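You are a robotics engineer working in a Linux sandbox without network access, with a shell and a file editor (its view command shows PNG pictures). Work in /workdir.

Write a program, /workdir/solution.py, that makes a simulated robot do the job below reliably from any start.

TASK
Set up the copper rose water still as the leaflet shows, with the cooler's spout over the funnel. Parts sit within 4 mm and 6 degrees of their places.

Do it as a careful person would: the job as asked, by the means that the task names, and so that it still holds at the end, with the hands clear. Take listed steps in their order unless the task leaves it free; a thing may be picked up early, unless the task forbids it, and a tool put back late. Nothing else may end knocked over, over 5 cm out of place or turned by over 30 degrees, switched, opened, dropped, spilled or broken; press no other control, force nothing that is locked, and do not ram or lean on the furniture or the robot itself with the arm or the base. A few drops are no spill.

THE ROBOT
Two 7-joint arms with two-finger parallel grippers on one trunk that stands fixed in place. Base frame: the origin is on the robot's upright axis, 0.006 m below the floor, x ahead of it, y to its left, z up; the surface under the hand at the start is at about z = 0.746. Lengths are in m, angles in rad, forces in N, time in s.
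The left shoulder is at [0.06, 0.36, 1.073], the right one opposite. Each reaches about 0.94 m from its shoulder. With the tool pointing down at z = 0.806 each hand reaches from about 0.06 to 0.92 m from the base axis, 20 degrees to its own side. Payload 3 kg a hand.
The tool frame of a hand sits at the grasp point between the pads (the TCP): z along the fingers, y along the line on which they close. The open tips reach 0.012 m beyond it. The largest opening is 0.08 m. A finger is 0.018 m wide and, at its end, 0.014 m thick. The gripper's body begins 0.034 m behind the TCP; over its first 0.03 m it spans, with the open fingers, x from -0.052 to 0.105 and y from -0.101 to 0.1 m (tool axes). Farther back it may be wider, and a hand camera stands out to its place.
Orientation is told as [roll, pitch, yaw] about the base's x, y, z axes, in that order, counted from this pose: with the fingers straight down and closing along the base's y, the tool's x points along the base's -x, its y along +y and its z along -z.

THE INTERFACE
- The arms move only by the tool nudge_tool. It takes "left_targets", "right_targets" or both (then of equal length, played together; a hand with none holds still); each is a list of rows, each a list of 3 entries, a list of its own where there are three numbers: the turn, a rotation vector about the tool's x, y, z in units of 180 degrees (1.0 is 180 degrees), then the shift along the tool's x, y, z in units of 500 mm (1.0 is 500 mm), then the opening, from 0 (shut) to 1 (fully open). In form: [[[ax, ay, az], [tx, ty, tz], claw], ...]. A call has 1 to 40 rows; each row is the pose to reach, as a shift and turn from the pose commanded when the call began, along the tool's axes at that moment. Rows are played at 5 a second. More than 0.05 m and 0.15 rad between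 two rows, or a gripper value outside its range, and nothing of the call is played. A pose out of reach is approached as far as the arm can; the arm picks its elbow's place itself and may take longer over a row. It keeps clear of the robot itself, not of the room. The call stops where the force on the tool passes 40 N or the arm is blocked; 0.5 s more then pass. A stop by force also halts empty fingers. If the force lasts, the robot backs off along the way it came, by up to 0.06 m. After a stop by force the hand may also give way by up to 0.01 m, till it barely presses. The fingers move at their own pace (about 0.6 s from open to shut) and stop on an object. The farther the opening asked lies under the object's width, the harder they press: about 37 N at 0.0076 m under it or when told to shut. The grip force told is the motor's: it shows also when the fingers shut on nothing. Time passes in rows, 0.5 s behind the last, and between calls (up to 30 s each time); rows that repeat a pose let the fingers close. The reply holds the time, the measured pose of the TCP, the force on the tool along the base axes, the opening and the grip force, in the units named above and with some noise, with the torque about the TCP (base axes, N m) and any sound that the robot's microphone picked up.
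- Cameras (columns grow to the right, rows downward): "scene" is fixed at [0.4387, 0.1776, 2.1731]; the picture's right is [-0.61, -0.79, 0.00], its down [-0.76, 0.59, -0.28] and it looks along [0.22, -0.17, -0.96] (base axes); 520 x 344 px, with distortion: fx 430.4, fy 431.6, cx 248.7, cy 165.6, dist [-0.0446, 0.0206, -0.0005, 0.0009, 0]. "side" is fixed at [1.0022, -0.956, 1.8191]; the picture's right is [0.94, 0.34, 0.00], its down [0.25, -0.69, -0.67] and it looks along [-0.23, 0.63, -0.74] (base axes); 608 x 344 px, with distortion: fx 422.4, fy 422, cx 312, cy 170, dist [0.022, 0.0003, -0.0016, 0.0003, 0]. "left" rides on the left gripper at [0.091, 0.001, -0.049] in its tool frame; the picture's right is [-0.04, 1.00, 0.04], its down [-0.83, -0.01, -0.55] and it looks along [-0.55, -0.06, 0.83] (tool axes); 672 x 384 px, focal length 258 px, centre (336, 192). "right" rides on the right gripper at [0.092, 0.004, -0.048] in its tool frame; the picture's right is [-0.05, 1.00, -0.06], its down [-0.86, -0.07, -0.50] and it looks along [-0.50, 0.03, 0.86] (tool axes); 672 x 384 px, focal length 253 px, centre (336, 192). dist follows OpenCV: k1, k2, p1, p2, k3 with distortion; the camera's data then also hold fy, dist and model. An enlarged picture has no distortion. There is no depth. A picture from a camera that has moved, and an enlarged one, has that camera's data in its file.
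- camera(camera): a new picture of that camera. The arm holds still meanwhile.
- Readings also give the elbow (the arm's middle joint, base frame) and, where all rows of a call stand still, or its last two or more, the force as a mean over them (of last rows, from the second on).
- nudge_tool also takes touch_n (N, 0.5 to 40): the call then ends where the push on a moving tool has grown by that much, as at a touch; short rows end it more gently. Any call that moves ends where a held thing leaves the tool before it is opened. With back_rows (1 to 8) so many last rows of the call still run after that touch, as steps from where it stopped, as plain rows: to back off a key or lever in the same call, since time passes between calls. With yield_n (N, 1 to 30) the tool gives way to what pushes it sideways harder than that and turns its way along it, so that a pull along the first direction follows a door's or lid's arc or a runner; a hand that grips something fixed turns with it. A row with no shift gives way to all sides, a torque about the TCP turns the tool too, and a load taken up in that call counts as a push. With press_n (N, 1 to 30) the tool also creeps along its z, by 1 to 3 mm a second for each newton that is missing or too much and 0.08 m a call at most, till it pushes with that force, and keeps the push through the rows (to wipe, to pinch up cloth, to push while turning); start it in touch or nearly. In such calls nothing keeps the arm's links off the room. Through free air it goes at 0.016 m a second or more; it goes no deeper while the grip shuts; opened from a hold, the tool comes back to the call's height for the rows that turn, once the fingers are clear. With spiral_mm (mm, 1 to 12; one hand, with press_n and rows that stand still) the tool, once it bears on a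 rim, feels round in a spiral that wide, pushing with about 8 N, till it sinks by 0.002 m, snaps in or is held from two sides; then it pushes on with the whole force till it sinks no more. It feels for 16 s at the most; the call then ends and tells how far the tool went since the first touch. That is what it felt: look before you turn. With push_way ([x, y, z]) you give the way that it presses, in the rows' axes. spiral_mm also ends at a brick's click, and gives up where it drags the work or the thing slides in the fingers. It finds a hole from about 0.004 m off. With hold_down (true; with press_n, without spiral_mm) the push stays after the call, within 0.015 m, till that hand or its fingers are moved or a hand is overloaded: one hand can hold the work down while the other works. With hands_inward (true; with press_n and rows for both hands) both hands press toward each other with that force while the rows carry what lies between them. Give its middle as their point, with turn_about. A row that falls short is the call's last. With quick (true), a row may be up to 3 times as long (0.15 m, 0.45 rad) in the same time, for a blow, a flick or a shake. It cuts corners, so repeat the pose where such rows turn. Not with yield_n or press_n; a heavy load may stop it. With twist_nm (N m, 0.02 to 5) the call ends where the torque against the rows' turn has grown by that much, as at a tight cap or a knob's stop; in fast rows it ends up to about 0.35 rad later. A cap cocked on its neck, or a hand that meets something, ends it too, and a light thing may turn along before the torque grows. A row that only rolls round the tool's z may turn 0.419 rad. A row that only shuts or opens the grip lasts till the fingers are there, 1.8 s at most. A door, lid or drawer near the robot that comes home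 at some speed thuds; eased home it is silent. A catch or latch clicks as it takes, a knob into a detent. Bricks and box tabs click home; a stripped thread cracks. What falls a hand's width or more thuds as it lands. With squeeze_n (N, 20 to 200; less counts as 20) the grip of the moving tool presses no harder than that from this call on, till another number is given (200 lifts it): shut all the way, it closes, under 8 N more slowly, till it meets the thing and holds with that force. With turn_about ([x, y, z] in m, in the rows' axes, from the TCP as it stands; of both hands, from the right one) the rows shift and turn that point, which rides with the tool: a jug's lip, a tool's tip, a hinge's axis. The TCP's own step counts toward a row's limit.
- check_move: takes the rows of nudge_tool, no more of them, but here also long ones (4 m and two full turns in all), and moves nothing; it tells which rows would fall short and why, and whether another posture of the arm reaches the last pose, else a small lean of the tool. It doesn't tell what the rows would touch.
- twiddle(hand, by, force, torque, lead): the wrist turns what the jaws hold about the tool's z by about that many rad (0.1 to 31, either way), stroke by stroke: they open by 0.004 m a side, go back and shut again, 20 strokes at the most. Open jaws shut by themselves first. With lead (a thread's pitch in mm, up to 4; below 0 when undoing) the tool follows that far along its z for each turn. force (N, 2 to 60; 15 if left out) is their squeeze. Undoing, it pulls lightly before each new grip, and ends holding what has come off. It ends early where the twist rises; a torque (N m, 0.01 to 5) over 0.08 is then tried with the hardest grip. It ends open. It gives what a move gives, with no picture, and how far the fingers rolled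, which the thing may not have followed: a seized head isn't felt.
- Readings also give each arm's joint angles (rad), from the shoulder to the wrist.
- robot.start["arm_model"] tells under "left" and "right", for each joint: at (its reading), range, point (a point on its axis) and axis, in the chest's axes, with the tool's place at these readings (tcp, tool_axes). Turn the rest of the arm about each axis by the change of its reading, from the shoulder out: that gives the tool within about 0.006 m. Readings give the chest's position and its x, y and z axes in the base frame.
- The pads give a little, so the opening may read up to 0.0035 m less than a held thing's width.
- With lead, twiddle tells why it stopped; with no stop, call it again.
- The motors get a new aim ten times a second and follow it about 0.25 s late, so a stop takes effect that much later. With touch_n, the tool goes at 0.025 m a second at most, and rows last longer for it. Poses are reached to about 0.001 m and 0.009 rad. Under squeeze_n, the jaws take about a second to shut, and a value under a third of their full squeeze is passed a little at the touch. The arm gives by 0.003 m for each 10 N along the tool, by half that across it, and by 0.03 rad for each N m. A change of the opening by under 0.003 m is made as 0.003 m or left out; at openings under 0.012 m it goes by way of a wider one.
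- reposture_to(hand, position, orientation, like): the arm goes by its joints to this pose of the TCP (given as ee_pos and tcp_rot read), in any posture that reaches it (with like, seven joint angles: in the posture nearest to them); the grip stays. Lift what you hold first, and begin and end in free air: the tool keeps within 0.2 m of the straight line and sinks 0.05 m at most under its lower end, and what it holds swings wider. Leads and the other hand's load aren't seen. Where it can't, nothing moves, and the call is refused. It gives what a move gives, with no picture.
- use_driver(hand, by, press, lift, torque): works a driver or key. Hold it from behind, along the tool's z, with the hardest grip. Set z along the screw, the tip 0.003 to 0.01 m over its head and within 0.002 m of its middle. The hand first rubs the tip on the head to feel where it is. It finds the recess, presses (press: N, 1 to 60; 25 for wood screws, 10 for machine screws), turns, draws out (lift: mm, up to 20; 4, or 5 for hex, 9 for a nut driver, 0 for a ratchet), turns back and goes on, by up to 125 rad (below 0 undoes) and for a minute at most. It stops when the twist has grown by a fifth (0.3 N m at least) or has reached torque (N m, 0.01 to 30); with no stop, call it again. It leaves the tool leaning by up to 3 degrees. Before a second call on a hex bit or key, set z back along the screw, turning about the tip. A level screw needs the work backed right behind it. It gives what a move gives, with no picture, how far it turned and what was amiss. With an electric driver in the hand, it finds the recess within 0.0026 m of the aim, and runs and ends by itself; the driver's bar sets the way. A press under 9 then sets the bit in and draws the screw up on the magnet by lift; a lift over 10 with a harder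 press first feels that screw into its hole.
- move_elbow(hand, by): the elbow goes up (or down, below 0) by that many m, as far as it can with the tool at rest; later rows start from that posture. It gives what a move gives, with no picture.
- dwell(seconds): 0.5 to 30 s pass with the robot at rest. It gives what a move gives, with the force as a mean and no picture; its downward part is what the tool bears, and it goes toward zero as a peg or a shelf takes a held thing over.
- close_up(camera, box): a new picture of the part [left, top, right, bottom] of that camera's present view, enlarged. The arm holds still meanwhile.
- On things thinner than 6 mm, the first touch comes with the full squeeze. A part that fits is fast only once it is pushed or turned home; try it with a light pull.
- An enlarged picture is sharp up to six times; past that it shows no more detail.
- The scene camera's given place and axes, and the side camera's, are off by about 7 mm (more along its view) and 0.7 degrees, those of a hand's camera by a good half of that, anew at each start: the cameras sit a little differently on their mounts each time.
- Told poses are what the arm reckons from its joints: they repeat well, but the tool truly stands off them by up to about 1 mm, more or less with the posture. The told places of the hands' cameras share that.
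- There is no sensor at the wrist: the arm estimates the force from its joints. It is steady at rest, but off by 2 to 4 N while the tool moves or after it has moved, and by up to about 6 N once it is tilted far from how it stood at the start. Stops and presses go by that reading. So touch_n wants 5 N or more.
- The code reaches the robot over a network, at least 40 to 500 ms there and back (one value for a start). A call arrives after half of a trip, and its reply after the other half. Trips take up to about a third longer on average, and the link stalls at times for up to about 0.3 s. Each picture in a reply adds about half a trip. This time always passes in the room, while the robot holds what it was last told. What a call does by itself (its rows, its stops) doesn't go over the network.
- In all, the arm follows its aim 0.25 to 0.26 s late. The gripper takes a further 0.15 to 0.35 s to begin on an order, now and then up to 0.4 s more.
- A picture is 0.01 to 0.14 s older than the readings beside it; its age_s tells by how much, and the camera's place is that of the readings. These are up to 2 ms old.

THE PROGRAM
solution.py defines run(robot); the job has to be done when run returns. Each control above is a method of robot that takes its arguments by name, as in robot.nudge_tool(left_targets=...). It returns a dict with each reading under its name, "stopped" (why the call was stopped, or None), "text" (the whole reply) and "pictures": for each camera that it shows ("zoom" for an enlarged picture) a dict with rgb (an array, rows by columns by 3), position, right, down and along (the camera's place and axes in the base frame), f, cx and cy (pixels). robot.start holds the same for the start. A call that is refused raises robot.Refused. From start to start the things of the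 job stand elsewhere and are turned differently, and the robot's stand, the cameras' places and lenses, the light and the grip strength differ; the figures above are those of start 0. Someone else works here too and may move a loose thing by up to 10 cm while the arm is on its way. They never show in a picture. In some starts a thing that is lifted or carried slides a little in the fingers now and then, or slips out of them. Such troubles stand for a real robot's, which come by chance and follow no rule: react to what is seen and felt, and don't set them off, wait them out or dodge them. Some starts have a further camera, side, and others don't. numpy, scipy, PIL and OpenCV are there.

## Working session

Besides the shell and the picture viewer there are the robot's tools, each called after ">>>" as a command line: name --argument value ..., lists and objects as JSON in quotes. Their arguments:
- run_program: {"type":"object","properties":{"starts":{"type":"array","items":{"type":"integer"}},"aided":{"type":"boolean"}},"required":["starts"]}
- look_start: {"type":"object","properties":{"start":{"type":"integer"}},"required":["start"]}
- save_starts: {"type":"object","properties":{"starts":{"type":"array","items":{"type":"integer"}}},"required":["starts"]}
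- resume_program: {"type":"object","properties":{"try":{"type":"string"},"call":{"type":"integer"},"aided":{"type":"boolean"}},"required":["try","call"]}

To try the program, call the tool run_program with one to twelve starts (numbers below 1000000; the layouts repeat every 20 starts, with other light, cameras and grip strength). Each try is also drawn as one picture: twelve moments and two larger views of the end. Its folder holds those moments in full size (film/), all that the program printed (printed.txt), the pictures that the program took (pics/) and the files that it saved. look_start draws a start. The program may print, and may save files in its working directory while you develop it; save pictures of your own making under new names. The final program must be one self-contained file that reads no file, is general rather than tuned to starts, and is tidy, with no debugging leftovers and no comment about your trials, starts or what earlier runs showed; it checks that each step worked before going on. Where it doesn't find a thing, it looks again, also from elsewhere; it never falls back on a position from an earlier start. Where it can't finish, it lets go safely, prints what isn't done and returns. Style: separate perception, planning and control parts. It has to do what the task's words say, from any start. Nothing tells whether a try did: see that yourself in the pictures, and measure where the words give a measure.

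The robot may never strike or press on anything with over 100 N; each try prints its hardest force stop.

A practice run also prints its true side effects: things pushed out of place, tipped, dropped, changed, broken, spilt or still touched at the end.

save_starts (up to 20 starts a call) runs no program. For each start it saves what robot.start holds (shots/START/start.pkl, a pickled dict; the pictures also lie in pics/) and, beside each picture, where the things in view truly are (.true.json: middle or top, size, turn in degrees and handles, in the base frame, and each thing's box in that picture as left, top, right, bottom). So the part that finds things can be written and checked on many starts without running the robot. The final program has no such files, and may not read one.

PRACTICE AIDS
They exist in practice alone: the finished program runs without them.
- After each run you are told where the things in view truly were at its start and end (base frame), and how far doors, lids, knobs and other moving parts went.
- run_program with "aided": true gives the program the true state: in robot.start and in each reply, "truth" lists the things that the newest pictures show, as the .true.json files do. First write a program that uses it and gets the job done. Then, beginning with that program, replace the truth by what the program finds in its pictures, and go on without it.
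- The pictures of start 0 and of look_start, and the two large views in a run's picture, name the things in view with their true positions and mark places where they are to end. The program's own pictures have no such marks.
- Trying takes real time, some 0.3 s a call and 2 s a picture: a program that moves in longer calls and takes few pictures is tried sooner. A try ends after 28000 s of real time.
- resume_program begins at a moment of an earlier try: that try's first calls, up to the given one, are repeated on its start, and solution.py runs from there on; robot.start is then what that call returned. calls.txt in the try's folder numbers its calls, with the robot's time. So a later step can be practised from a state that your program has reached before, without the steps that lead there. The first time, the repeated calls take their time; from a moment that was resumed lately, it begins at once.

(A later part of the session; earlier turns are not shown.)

```bash
cd /workdir && cat src/40_search.py src/45_calib.py src/50_scene.py
```

```text
# ======================================================================================
# Perception: searching for things
# ======================================================================================


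def edge_scores(views, body, shifts, slack, others=()):
    """For each shift of the body, the share of its edges that the pictures show nearby."""
    found, total = np.zeros(len(shifts)), np.zeros(len(shifts))
    step = norm(body.shape.high - body.shape.low) / 20
    for view in views:
        pixel = view.pixel_size(body.middle)
        if not view.shows(view.project(body.middle), -10 * step / pixel):
            continue
        points, _, normals, outline = view.trace(body, step, others)
        way = np.round(np.arctan2(normals[:, 1], normals[:, 0]) / np.pi * View.DIRECTIONS)
        rows, columns = view.lookup(shifts[:, None] + body.outer(points))
        response = view.response(int(2 ** np.clip(np.round(np.log2(slack / pixel)), 0, 3)))
        weight = view.unscreened[rows, columns] * np.where(outline, 1, 0.4)
        found += np.sum(weight * response[way.astype(int) % View.DIRECTIONS, rows, columns], 1)
        total += weight.sum(1)
    return found / 255 / (total + 10)


def ranked(views, bodies, shifts, slack, others=()):
    """Each body at its best shift, with its score, the best first."""
    results = []
    for body in bodies:
        scores = edge_scores(views, body, shifts, slack, others)
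        results.append((body.at(displaced(body.pose, shifts[scores.argmax()])), scores.max()))
    return sorted(results, key=lambda result: -result[1])


def clarity_of(views, body, others=()):
    """The share of the body's edges that the pictures show just where it is."""
    return edge_scores(views, body, np.zeros((1, 3)), MM, others)[0]


def shows_turn(body):
    """Whether the body looks different when it is turned about the upright."""
    return bool(body.shape.period) or abs(body.pose[2, 2]) < 0.99


def turned_copies(body, step=10 * DEG):
    """The body in every turn about the upright through its middle that looks different."""
    period = body.shape.period if abs(body.pose[2, 2]) > 0.99 else 2 * np.pi
    return [body.at(frame(body.middle, yaw) @ frame(-body.middle) @ body.pose)
            for yaw in np.arange(0, max(period, step) - 1e-6, step)]


def find_in_hand(view, body, tool):
    """A held body that may have slid or swung between the pads, and the share of it found."""
    pivot = tool @ frame(PAD_MIDDLE * UP)
    pivot = frame(pivot[:3, 3], np.arctan2(-tool[0, 1], tool[1, 1]))
    swings = [body.at(pivot @ displaced(np.eye(4), 0, (0, angle * DEG, 0)) @ inverse(pivot) @ body.pose)
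              for angle in (0, -3, 3, -6, 6, -10, 10, -15, 15)]
    slides = grid(np.arange(-4, 5), [0], np.arange(-32, 6)) * MM @ pivot[:3, :3].T
    guesses = [guess for guess, _ in ranked([view], swings, slides, MM)[:2]]
    turn = (0.006, 0.02, 0.02 if shows_turn(body) else 0)
    fits = [fit_body([view], guess, (MM, MM, MM), turn, 2 * MM, pivot=pivot) for guess in (body, *guesses)]
    return max(fits, key=lambda fit: fit[1] + 0.02 * (fit is fits[0]))


def find_table(views, height):
    guesses = [Body(TABLE, frame((0.52, -0.05, height), yaw * DEG)) for yaw in range(-16, 17, 2)]
    table = ranked(views, guesses, spread_over(0.18, 0.012), 10 * MM)[0][0]
    return fit_body(views, table, (0.01, 0.01, 0.005), (0, 0, 0.03), 20 * MM)


def find_leaflet(views, table):
    lean = displaced(np.eye(4), 0, (0, -LEAFLET_LEAN, 0))
    guesses = [Body(LEAFLET, table.pose @ frame((0.45, 0, 0), yaw * DEG) @ lean, 1.1)
               for yaw in range(-21, 22, 3)]
    places = grid(np.arange(-0.13, 0.13, 0.006), np.arange(-0.3, 0.3, 0.04), [0])
    pose = ranked(views, guesses, places, 5 * MM)[0][0].pose
    guesses = [Body(LEAFLET, pose, scale) for scale in np.arange(0.95, 1.35, 0.03)]
    places = grid(np.arange(-0.012, 0.013, 0.004), np.arange(-0.08, 0.08, 0.004), [0])
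    return ranked(views, guesses, places, 3 * MM)[0][0]


class Survey:
    """What wide views from several sides tell about the things on the table."""
    CELL, LAYER = 4 * MM, 8 * MM
    XS, YS = np.arange(0.38, 1.2, CELL), np.arange(-0.82, 0.76, CELL)
    COLOURS = ("warm", "brass", "blue", "dark", "red", "other")

    def __init__(self, views, table):
        self.views, self.table = views, table
        self.maps = [self._colour_map(view) for view in views]
        self._layers = {}

    def _colour_map(self, view):
        """How well each pixel fits each colour, taking the table's as neutral."""
        tones = np.log(view.smooth - 25) @ View.TONES
        samples = view.lookup(self.table.outer(spread_over(1, 0.02) * [0.2, 0.58, 0] + [0.22, 0, 0]))
        tones -= np.median(tones[samples][view.unscreened[samples] > 0], 0)
        light, vivid = tones[..., 0], np.hypot(tones[..., 1], tones[..., 2])
        hue = np.arctan2(tones[..., 2], tones[..., 1]) / DEG
        warm = ramp(vivid, 0.15, 0.3) * ramp(abs(hue - 55), 55, 40)
        brass = warm * ramp(hue, 45, 58)
        blue = ramp(vivid, 0.2, 0.4) * ramp(abs(hue + 122), 45, 30)
        dark = ramp(light, -0.3, -0.55) * ramp(vivid, 0.5, 0.35)
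        busy = ramp(view.response(4).max(0) / 255, 0.3, 0.7)
        other = busy * (1 - 0.5 * np.maximum(warm, blue))
        red = cv2.dilate(ramp(vivid, 0.4, 0.7) * ramp(abs(hue), 38, 28), np.ones((9, 9)))
        red = np.maximum(red, 0.7 * other)
        return np.dstack([warm, brass, blue, dark, red, other]).astype(np.float16)

    def layer(self, colour, height):
        """Over the table at one height: the share of the views that see the colour there."""
        level = int(max(height - self.table.origin[2], 0) / self.LAYER)
        if level not in self._layers:
            points = grid(self.XS, self.YS, [self.table.origin[2] + (level + 0.5) * self.LAYER])
            votes, count = np.zeros((len(points), len(self.COLOURS)), np.float32), 0.3
            for view, colours in zip(self.views, self.maps):
                pixels = view.lookup(points)
                seen = view.unscreened[pixels][:, None]
                votes, count = votes + colours[pixels] * seen, count + seen
            self._layers[level] = np.float16(votes / count).T.reshape(-1, len(self.XS), len(self.YS))
        return self._layers[level][self.COLOURS.index(colour)].astype(np.float32)

    def _likely_places(self, bodies, others, count):
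        """Copies of the bodies where their colour is and the others are not."""
        free = np.zeros((len(self.XS), len(self.YS)), np.uint8)
        for body in (self.table, *others):
            cells = (body.outer(body.shape.filling)[:, 1::-1] - [self.YS[0], self.XS[0]]) / self.CELL
            cv2.fillConvexPoly(free, cv2.convexHull(np.int32(cells + 0.5)), int(body is self.table))
        places = []
        for body in bodies:
            points = body.outer(body.shape.filling[:60]) - body.middle * (1 - UP)
            share = np.mean([np.roll(self.layer(body.shape.colour, point[2]) * free,
                                     -np.round(0.9 * point[:2] / self.CELL).astype(int), (0, 1))
                             for point in points], 0)
            for i, j in np.argwhere((share == cv2.dilate(share, np.ones((9, 9)))) & (share > 0.3)):
                places.append((share[i, j], body, [self.XS[i], self.YS[j], 0]))
        chosen = []
        for share, body, place in sorted(places, key=lambda place: -place[0])[:10 * count]:
            body = body.at(displaced(body.pose, place - body.middle * (1 - UP)))
            if sum(norm(other.middle - body.middle) < 0.03 for other, _ in chosen) < count // 3:
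                chosen.append((body, share))
        return chosen[:count]

    def find(self, body, others=(), slack=3 * MM):
        """The body at the place and turn on the table that fit it best, and its score."""
        copies = turned_copies(body)
        results = []
        for guess, share in self._likely_places(copies, others, 12 + len(copies)):
            (guess, score), = ranked(self.views, [guess], spread_over(15 * MM, slack), slack)
            results.append((guess, score * share, share))
        results.sort(key=lambda result: -result[1])
        fits = []
        for guess, _, share in results[:3]:
            turn = (0, 0, 0.1 * (len(copies) > 1))
            guess, _ = fit_body(self.views, guess, (0.005, 0.005, 0), turn, 2 * slack, others,
                                frame(guess.middle))
            fits.append((guess, share * clarity_of(self.views, guess, others)))
        return max(fits, key=lambda fit: fit[1], default=(body, 0.0))
# ======================================================================================
# Perception: how a hand's camera truly sits
# ======================================================================================


def fingertip_view(pictures):
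    """A blend of pictures from one hand, in which only its own fingers stay sharp."""
    return View({**pictures[0], "rgb": np.median([picture["rgb"] for picture in pictures], 0)})


def rough_mount(view, fingertips):
    """The shift of the camera that puts the fingertips where the picture shows them."""
    across = np.arange(-10, 11) * MM
    shifts = grid(across, across, 2.4 * across) @ view.pose[:3, :3].T
    (seen, _), = ranked([view], [fingertips], shifts, MM)
    return frame((fingertips.origin - seen.origin) @ view.pose[:3, :3])


def fit_mount(board_views, board, finger_view, fingertips, rough):
    """The correction to the told camera pose, the board, and the share of edges found."""
    def fit(start):
        def unpack(values):
            pose = displaced(start.pose, values[:3], values[3] * UP)
            return displaced(rough, values[5:8], values[8:]), Body(BOARD, pose, start.scale + values[4])

        def model(values, view):
            mount, body = unpack(values)
            return fingertips if view is finger_view else body, view.told @ mount

        spread = [0.01, 0.01, 0.01, 0.05, 0.03] + [0.001] * 3 + [0.007] * 3
        values, _, quality = fit_edges([*board_views, finger_view], model, spread, 10 * MM)
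        return *unpack(values), quality

    return max((fit(Body(BOARD, displaced(board.pose, rise * UP), board.scale * growth))
                for rise in (-8 * MM, 0, 8 * MM) for growth in (0.98, 1.02)),
               key=lambda result: result[2])
# ======================================================================================
# Perception: where everything is
# ======================================================================================


@dataclass
class Scene:
    """The bodies on the table by name, and which of the parts are in place."""
    bodies: dict = field(default_factory=dict)
    installed: list = field(default_factory=list)
    scale: float = 1.0
    level: float = 0.0

    FOUND = 0.33
    FIXTURES = ("table", "walls", "leaflet")

    def furnish(self, views, table, board):
        self.scale, self.level = board.scale, board.outer(BOARD.low)[2]
        table = table.at(displaced(table.pose, (self.level - table.origin[2]) * UP))
        self.bodies = {"table": table, "walls": Body(WALLS, table.pose), "board": board,
                       "leaflet": find_leaflet(views, table)}

    def without(self, *names):
        return [body for name, body in self.bodies.items() if name not in names]

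    def around(self, name):
        """The things that stand near enough to hide some of the named one."""
        return [other for other in self.without(name, *self.FIXTURES)
                if other.distance(self.bodies[name].middle) < 0.13]

    def standing(self, shape):
        return Body(shape, frame((0, 0, self.level - shape.low[2] * self.scale)), self.scale)

    def take_stock(self, views):
        """Finds the racks and all the parts that are not in place, from scratch."""
        survey = Survey(views, self.bodies["table"])
        self.bodies = {name: self.bodies[name]
                       for name in (*self.FIXTURES, "board", *self.installed)}
        wanted = {step.name: step.shape for step in STEPS
                  if step.name not in (*self.installed, *RACKED)}
        wanted["pipe rack"] = PIPE_RACK if "pipe" in self.installed else RACKED_PIPE
        wanted.update({"small parts rack": SMALL_PARTS_RACK, "leg rack": LEG_RACK})
        for name in sorted(wanted, key=lambda name: -np.prod(wanted[name].high - wanted[name].low)):
            self._find(survey, name, wanted[name])
        self._look_in_racks(views)

    def _find(self, survey, name, shape):
        body, score = survey.find(self.standing(shape), self.without("table", "walls"))
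        if score > self.FOUND:
            self.bodies[name] = body

    def _look_in_racks(self, views):
        if "pipe rack" in self.bodies:
            self.bodies["pipe rack"] = replace(self.bodies["pipe rack"], shape=PIPE_RACK)
        self._look_in_slots(views, "pipe rack", ["pipe"], PIPE, [(0, 0, 0)])
        self._look_in_slots(views, "leg rack", LEGS, LEG, LEG_SLOTS)
        for step in STEPS:
            if step.name in RACK_SLOTS:
                slots = np.array([(1, 1, 1), (-1, 1, 1)]) * RACK_SLOTS[step.name]
                self._look_in_slots(views, "small parts rack", [step.name], step.shape, slots)

    def _look_in_slots(self, views, rack_name, names, shape, slots):
        if rack_name not in self.bodies:
            return
        rack = self.bodies[rack_name]
        guesses = [replace(rack, shape=shape, pose=rack.pose @ frame(np.array(slot) * MM * rack.scale))
                   for slot in slots]
        found = [body for body, score in ranked(views, guesses, spread_over(6 * MM, MM), MM, [rack])
                 if score > self.FOUND]
        self.bodies.update(zip((name for name in names if name not in self.installed), found))

    def refine(self, name, views, pivot=None, tilt=0.01):
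        """Measures a thing anew in close views; tells whether it was seen."""
        body, others = self.bodies[name], self.around(name)
        pivot = frame(body.middle if pivot is None else pivot)
        (guess, _), = ranked(views, [body], spread_over(8 * MM, MM), MM, others)
        turn = (tilt, tilt, 0.03 if shows_turn(body) else 0)
        body, quality = fit_body(views, guess, (2 * MM, 2 * MM, 1.5 * MM), turn, 3 * MM, others, pivot)
        if quality > SEEN:
            self.bodies[name] = body
        return quality > SEEN

    def mouths(self, step):
        """Where the step's part first meets each of its hosts."""
        return [self.bodies[joint.host].outer((joint.on_host + step.depth * UP) * MM)
                for joint in step.joints]

    def goal(self, step):
        """The pose in which the step's part belongs, going by where its hosts are."""
        on_hosts = np.array([self.bodies[joint.host].outer(np.array(joint.on_host) * MM)
                             for joint in step.joints])
        on_part = np.array([joint.on_part for joint in step.joints]) * MM * self.scale
        yaw = yaw_of(self.bodies["board"].pose)
        if len(step.joints) > 1:
            there, here = ((points - points.mean(0)) @ [1, 1j, 0] for points in (on_hosts, on_part))
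            yaw = np.angle(there @ here.conj())
        return frame(on_hosts.mean(0), yaw) @ frame(-on_part.mean(0))

    def seated(self, step):
        """Whether the step's part is where it belongs."""
        part = self.bodies[step.name]
        turn = yaw_of(part.pose) - yaw_of(self.goal(step))
        twist = wrap(turn, step.shape.period) if step.shape.period else 0
        ideal = part.at(self.goal(step) @ frame(yaw=turn - twist))
        return norm(part.middle - ideal.middle) < 3 * MM and max(tilt_of(part.pose), abs(twist)) < 4 * DEG

    def finished(self):
        """The scene as it will be with every part in its place."""
        scene = replace(self, bodies=dict(self.bodies))
        for step in STEPS:
            scene.bodies[step.name] = Body(step.shape, scene.goal(step), self.scale)
        return scene

    def moved(self, names, motion):
        """The named bodies after a common motion."""
        return {name: self.bodies[name].at(motion @ self.bodies[name].pose) for name in names}
```

```bash
cd /workdir && cat src/60_plan.py src/70_arm.py
```

```text
# ======================================================================================
# Planning: grips and ways
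# ======================================================================================


def openings(hold, scale):
    """The jaws' opening to come to the part, on it, and to let it go."""
    width = hold.width * MM * scale
    if hold.from_inside:
        width -= 2 * FINGERTIP_THICKNESS
        return width - 16 * MM, width, width - hold.play * MM
    return min(width + 18 * MM, FULL_OPENING), width, width + hold.play * MM


def raised(poses, height):
    poses = poses.copy()
    poses[..., 2, 3] += height
    return poses


def likenesses(shape):
    """Turns about the shape's axis after which it looks the same."""
    return np.array([frame(yaw=yaw) for yaw in np.arange(0, 6.28, shape.period or 10 * DEG)])


@dataclass(frozen=True)
class Transfer:
    """One hand takes a step's part to a spot or, with no spot, to its place."""
    step: Step
    side: str
    hold: Hold
    grip: np.ndarray  # the tool's pose in the part's frame
    spot: np.ndarray
    cost: float
    sliding: tuple = ()  # the things that slide along over the table, if nothing is lifted


def cheapest(transfers):
    return min(transfers, key=lambda transfer: transfer.cost)


class Planner:
    PITCHES = np.arange(-42, 55, 6) * DEG
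    USUAL_COST = 4.0
    ROOM = 0.02
    EASY_REACH = 0.927
    LONGEST_SLIDE = 0.041

    def __init__(self, scene, linkages):
        self.scene, self.linkages = scene, linkages

    def gaps(self, side, poses, width, obstacles, load=None):
        """For each obstacle and tool pose, how far the arm and its load stay clear."""
        balls = hand_balls(width)
        if load is not None:
            points = load.outer(load.shape.filling)
            balls = np.vstack([balls, np.insert(points, 3, 4 * MM, axis=1)])
        forearm, radii = self.linkages[side].forearm_balls(poses)
        centres = np.einsum("nij,kj->nki", poses[:, :3, :3], balls[:, :3]) + poses[:, None, :3, 3]
        centres, radii = np.hstack([centres, forearm]), np.hstack([balls[:, 3], radii])
        other_arm = [Body(PARKED_ARM, frame(parking(other))) for other in SIDES if other != side]
        gaps = []
        for body in (*obstacles, *other_arm):
            gap = norm(centres - body.middle) - norm(body.corners[0] - body.middle)
            near = gap - radii < 2 * self.ROOM
            gap[near] = body.distance(centres[near])
            gaps.append((gap - radii).min(1))
        return np.array(gaps)

    def costs(self, side, poses, width, obstacles, rise):
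        """How awkward it is to come straight down to each tool pose; inf if impossible."""
        linkage = self.linkages[side]
        reach = np.minimum(linkage.spare_reach(poses), linkage.spare_reach(raised(poses, rise)))
        turn = linkage.spare_turn(poses)
        costs = np.where((reach > 0) & (turn > 0),
                         ramp(reach, 0.03, 0) ** 2 + 0.5 * ramp(turn, 0.3, 0), np.inf)
        for height in (0, 0.03):
            possible = np.isfinite(costs)
            gaps = self.gaps(side, raised(poses[possible], height), width, obstacles)
            costs[possible] += np.where(gaps > 0, 1.5 * ramp(gaps, self.ROOM, 0) ** 2, np.inf).sum(0)
        return costs

    def _grips(self, hold):
        """Tool poses in the part's frame for each pitch (rows) and place (columns)."""
        pitch = self.PITCHES[:, None]
        x, y, yaw = np.transpose(hold.places * np.array([MM * self.scene.scale] * 2 + [DEG]))
        z = (hold.lowest * self.scene.scale + 9 * np.cos(pitch) + 9 * abs(np.sin(pitch))) * MM
        values = np.stack(np.broadcast_arrays(x, y, z, 0, pitch, yaw), -1)
        grips = tool_poses(values.reshape(-1, 6)) @ frame(-PAD_MIDDLE * UP)
        return grips.reshape(len(pitch), -1, 4, 4)

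    def _grip_costs(self, side, step, hold, grips, pose, placing=False):
        """The cost of each grip on the part when it is at the pose."""
        wide, _, released = openings(hold, self.scene.scale)
        pose = raised(pose, placing * step.fall * MM)
        obstacles = [*self.scene.without(step.name), Body(step.shape, pose, self.scene.scale)]
        tools = pose @ grips.reshape(-1, 4, 4)
        costs = self.costs(side, tools, released if placing else wide, obstacles,
                           step.depth * MM + 0.01 if placing else 0.05)
        lean = np.arccos(np.clip(-tools[:, 2, 2], -1, 1)) / (30 * DEG)
        camera_low = tools[:, 2, 0] < 0
        costs += hold.cost / 2 + lean ** 2 * np.where(camera_low, 1.0, 0.5)
        return costs.reshape(grips.shape[:-2])

    def _best_move(self, step, start, spot=None):
        """The best transfer of the part from a pose to a spot, else to its place."""
        end = self.scene.goal(step) if spot is None else spot
        turns = likenesses(step.shape) if step.shape.period else [np.eye(4)]
        moves = []
        for hold, side in itertools.product(step.holds, SIDES):
            grips = self._grips(hold)
            leaving = np.min([self._grip_costs(side, step, hold, grips, end @ turn, spot is None)
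                              for turn in turns], 0)
            costs = self._grip_costs(side, step, hold, grips, start)
            costs += leaving if step.shape.period else leaving.min(1, keepdims=True)
            grip = grips.reshape(-1, 4, 4)[costs.argmin()]
            moves.append(Transfer(step, side, hold, grip, spot, costs.min()))
        return cheapest(moves)

    def _move_or_regrip(self, step):
        start = self.scene.bodies[step.name].pose
        plans = [self._best_move(step, start)]
        if plans[0].cost > step.standing_cost + self.USUAL_COST:
            for spot in self.free_spots(step):
                move = self._best_move(step, start, spot)
                if np.isfinite(move.cost):
                    onward = step.standing_cost + self._best_move(step, spot).cost
                    plans.append(replace(move, cost=move.cost + onward))
        return cheapest(plans)

    def _cost_among(self, step, bodies):
        """What the step would cost if the things stood as given."""
        return Planner(replace(self.scene, bodies=bodies), self.linkages)._move_or_regrip(step).cost

    def _clearing_moves(self, step):
        """Transfers that take a neighbour out of the way."""
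        bodies = self.scene.bodies
        for other in STEPS:
            if (other.name in bodies and other.name not in (step.name, *self.scene.installed, *RACKED)
                    and norm(bodies[other.name].origin - bodies[step.name].origin) < 0.2):
                onward = self._cost_among(step, {n: b for n, b in bodies.items() if n != other.name})
                for spot in self.free_spots(other, step.name) if np.isfinite(onward) else ():
                    move = self._best_move(other, bodies[other.name].pose, spot)
                    yield replace(move, cost=move.cost + onward + other.standing_cost)

    def _slides(self, names):
        """Small motions over the table that keep the first named body clear of all the rest."""
        body = self.scene.bodies[names[0]]
        ends = body.outer(np.linspace(body.shape.low, body.shape.high, 5)[1:4] * [1, 0, 0])
        points = body.outer(grid(*np.linspace(body.shape.low, body.shape.high, 9).T))
        obstacles = self.scene.without("table", *names)
        for shift, yaw in itertools.product(spread_over(0.04, 0.01), np.arange(-24, 25, 6) * DEG):
            motion = frame(body.middle + shift, yaw) @ frame(-body.middle)
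            length = norm(carry(motion, ends) - ends).max()
            if length < self.LONGEST_SLIDE and all(
                    other.distance(carry(motion, points)).min() > 0.012 for other in obstacles):
                yield motion, length

    def _rack_moves(self, step):
        """Slides of the pipe with its rack, after which the hand can lean the other way."""
        names, pipe = ("pipe rack", "pipe"), self.scene.bodies["pipe"]
        nearest = {}
        for motion, _ in sorted(self._slides(names), key=lambda slide: -carry(slide[0], pipe.middle)[0]):
            nearest[round(yaw_of(motion), 3)] = motion
        for motion in nearest.values():
            onward = self._cost_among(step, {**self.scene.bodies, **self.scene.moved(names, motion)})
            move = self._best_move(step, pipe.pose, motion @ pipe.pose)
            yield replace(move, cost=move.cost + onward + self.USUAL_COST, sliding=names)

    def transfer(self, step):
        """The next move toward getting the step done."""
        plans = [self._move_or_regrip(step)]
        if np.isinf(plans[0].cost):
            plans += self._clearing_moves(step)
            plans += self._rack_moves(step) if step.name == "pipe" else ()
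        return cheapest(plans)

    def board_move(self):
        """A slide of the board that brings its far seats within reach; None if there's no need."""
        shoulders = np.array([[linkage.shoulder] for linkage in self.linkages.values()])
        steps = [step for step in STEPS if step.name in self.scene.bodies]
        starts, seats = (np.array([scene.bodies[step.name].outer((step.holds[0].lowest + 10) * MM * UP)
                                   for step in steps]) for scene in (self.scene, self.scene.finished()))
        able = (norm(starts - shoulders) < self.EASY_REACH) | [step.name not in RACKED for step in steps]
        able |= ~able.any(0)

        def farthest(motion):
            return np.where(able, norm(carry(motion, seats) - shoulders), np.inf).min(0).max()

        if farthest(np.eye(4)) < self.EASY_REACH:
            return None
        pose = self.scene.bodies["board"].pose
        slides = sorted(self._slides(["board"]), key=lambda slide: farthest(slide[0]) + 0.3 * slide[1])
        moves = (self._best_move(BOARD_STEP, pose, motion @ pose) for motion, _ in slides[:10])
        return next((replace(move, sliding=("board",)) for move in moves if np.isfinite(move.cost)), None)

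    def free_spots(self, step, away_from=None):
        """Poses of the part standing on bare table where both hands reach."""
        table = self.scene.bodies["table"]
        places = table.outer(grid(np.arange(0.05, 0.25, 0.01), np.arange(-0.4, 0.4, 0.01), [0]))
        room = np.min([body.distance(places + 0.01 * UP)
                       for body in self.scene.without("table", step.name)], 0)
        merit = np.minimum(room, 0.09) - 0.15 * norm(places[:, :2] - [0.55, 0])
        merit[room < step.shape.high[0] + 0.015] = -np.inf
        if away_from:
            merit[norm(places - self.scene.bodies[away_from].origin) < 0.22] = -np.inf
        spots = []
        while len(spots) < 3 and np.isfinite(merit.max()):
            spots.append(places[merit.argmax()])
            merit[norm(places - spots[-1]) < 0.08] = -np.inf
        yaws = np.arange(0, step.shape.period or 1, 70 * DEG)
        return [frame(spot, yaw) for spot in spots for yaw in yaws]

    def turn_to_place(self, side, step, hold, load, goal):
        """The turn of the held part, of those that look alike, that is best to place it with."""
        turns = likenesses(step.shape)
        costs = self._grip_costs(side, step, hold, turns @ inverse(load.pose), goal, True)
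        if np.isinf(costs.min()):
            raise Setback(f"the {step.name} can't be placed as it is held")
        return turns[costs.argmin()]

    def lift(self, part):
        """How far a part must rise to be well clear of what it stands in or by."""
        heights = np.arange(0, 0.1, 5 * MM)
        points = part.outer(part.shape.filling) + heights[:, None, None] * UP
        room = np.min([body.distance(points).min(1) for body in self.scene.without()], 0)
        return heights[room < 4 * MM].max(initial=0) + 0.03

    def free_pose(self, side, pose, width, load=None):
        """The nearest tool pose, higher or closer in, at which the hand has room all round."""
        shifts = grid(-np.arange(0, 0.13, 0.03), [0], np.arange(0, 0.25, 0.015))
        poses = self.linkages[side].within_reach(
            np.array([displaced(pose, shift) for shift in sorted(shifts, key=norm)]))
        room = self.gaps(side, poses, width, self.scene.without(), load).min(0)
        return poses[np.minimum(room, 0.7 * self.ROOM).argmax()]

    def way(self, side, start, goal, width, load=None):
        """Tool poses that lead from start to goal through free air."""
        linkage, obstacles = self.linkages[side], self.scene.without()
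        ends = self.gaps(side, np.array([start, goal]), width, obstacles, load)
        first, last = linkage.values(start), linkage.values(goal)
        best, best_room = None, -np.inf
        for rise, draw in sorted(itertools.product((0, 0.03, 0.06, 0.1, 0.15, 0.2, 0.26),
                                                   (0, 0.08, 0.16, 0.24)), key=sum):
            values = np.linspace(first, last, 4)
            values[:, 2] = max(first[2], last[2]) + rise
            values[1:3, 0] = np.maximum(values[1:3, 0] - draw, np.minimum(values[1:3, 0], 0.5))
            poses = linkage.within_reach(linkage.line(start, *tool_poses(values), goal, step=0.03))
            spare = np.min([gap[:, None] + 0.25 * norm(poses[:, :3, 3] - end[:3, 3]) - 8 * MM
                            for gap, end in zip(ends.T, (start, goal))], 0)
            room = np.min(self.gaps(side, poses, width, obstacles, load) - np.minimum(spare, self.ROOM))
            if room > best_room:
                best, best_room = poses, room
            if room > 0:
                break
        if best_room < -self.ROOM / 2:
            raise Setback(f"the {side} hand has no free way")
        return best
# ======================================================================================
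# Control: one arm
# ======================================================================================


class Arm:
    """Moves one hand and takes pictures with its camera."""
    ROWS_PER_CALL = 24
    SETTLING_ROWS = 3

    def __init__(self, robot, side):
        self.robot, self.side = robot, side
        self.linkage = Linkage(side, robot.start)
        self.mount = np.eye(4)
        self.load = None  # the held body, in the tool's frame
        self._read(robot.start)
        self.aim, self.opening = self.pose, FULL_OPENING
        self._first_view = View(robot.start["pictures"][side])
        self._camera = inverse(self.pose) @ self._first_view.told

    def _read(self, reply):
        self.pose = tool_poses([*reply[f"{self.side}_ee_pos"], *reply[f"{self.side}_tcp_rot"]])[0]
        self.width = reply[f"{self.side}_width"]
        self.force = np.array(reply[f"{self.side}_force"])

    @property
    def held(self):
        """The held body, in the base frame."""
        return self.load.at(self.pose @ self.load.pose)

    @property
    def empty(self):
        """Whether the jaws have come to the opening asked, with nothing in their way."""
        return abs(self.width - self.opening) < 1.2 * MM

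    def _play(self, poses, **options):
        """Plays the tool poses in one call; tells whether the hand came to the last one."""
        rows = [[(Rotation.from_matrix(change[:3, :3]).as_rotvec() / np.pi).tolist(),
                 (change[:3, 3] / 0.5).tolist(), float(self.opening / FULL_OPENING)]
                for change in inverse(self.aim) @ poses]
        reply = self.robot.nudge_tool(**{f"{self.side}_targets": rows}, **options)
        self._read(reply)
        self.aim = self.pose if reply["stopped"] else poses[-1]
        return not reply["stopped"] and self._near_aim(5 * MM)

    def _near_aim(self, tolerance):
        miss, twist = difference(self.aim, self.pose)
        return max(miss, 0.12 * twist) < tolerance

    def follow(self, poses, **guards):
        """Goes through the tool poses; tells whether it came to the last one unhindered."""
        poses = np.concatenate([poses, [poses[-1]] * self.SETTLING_ROWS])
        parts = np.array_split(poses, np.ceil(len(poses) / self.ROWS_PER_CALL))
        if all(self._play(part, **guards) for part in parts):
            return True
        if norm(self.force) > 5 and not self._near_aim(MM):
            self._play(self.linkage.line(self.aim, self.pose, step=0.02))
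        self.aim = self.pose
        return False

    def fly(self, poses):
        """Goes through tool poses in free air, and makes good what the hand ends off by."""
        if not self.follow(poses):
            raise Setback(f"the {self.side} hand was stopped on its way")
        if not self._near_aim(1.2 * MM):
            self.aim = self.pose
            self.follow(poses[-1:])

    def move(self, pose, step=0.02, **guards):
        """Goes straight to a tool pose; tells whether it came there unhindered."""
        return self.follow(self.linkage.line(self.aim, pose, step=step), **guards)

    def rise(self, height):
        top = self.linkage.within_reach(raised(self.aim[None], height))[0]
        self.fly(self.linkage.line(self.aim, top, step=6 * MM))

    def set_opening(self, opening):
        self.opening = opening
        self.follow([self.aim] * 2)

    def _view(self, picture):
        screens = fingers(self.pose, self.width) + ([self.held] if self.load else [])
        return View(picture, self.mount, screens)

    def picture(self):
        return self.robot.camera(camera=self.side)["pictures"][self.side]

    def look(self):
        return self._view(self.picture())

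    def look_at(self, points, margin=8 * MM):
        """An enlarged view of the points."""
        lens = self._first_view
        points = np.reshape(points, (-1, 1, 3)) + margin * np.vstack([np.eye(3), -np.eye(3)])
        pixels = lens.project(points.reshape(-1, 3), self.pose @ self._camera @ self.mount)
        low, high = np.clip([pixels.min(0), pixels.max(0)], 0, lens.size)
        half = lens.size / 2 * max(*(high - low) / lens.size, 1 / 6)
        middle = np.clip((low + high) / 2, half, lens.size - half)
        box = np.round([*middle - half, *middle + half]).astype(int).tolist()
        return self._view(self.robot.close_up(camera=self.side, box=box)["pictures"]["zoom"])
```

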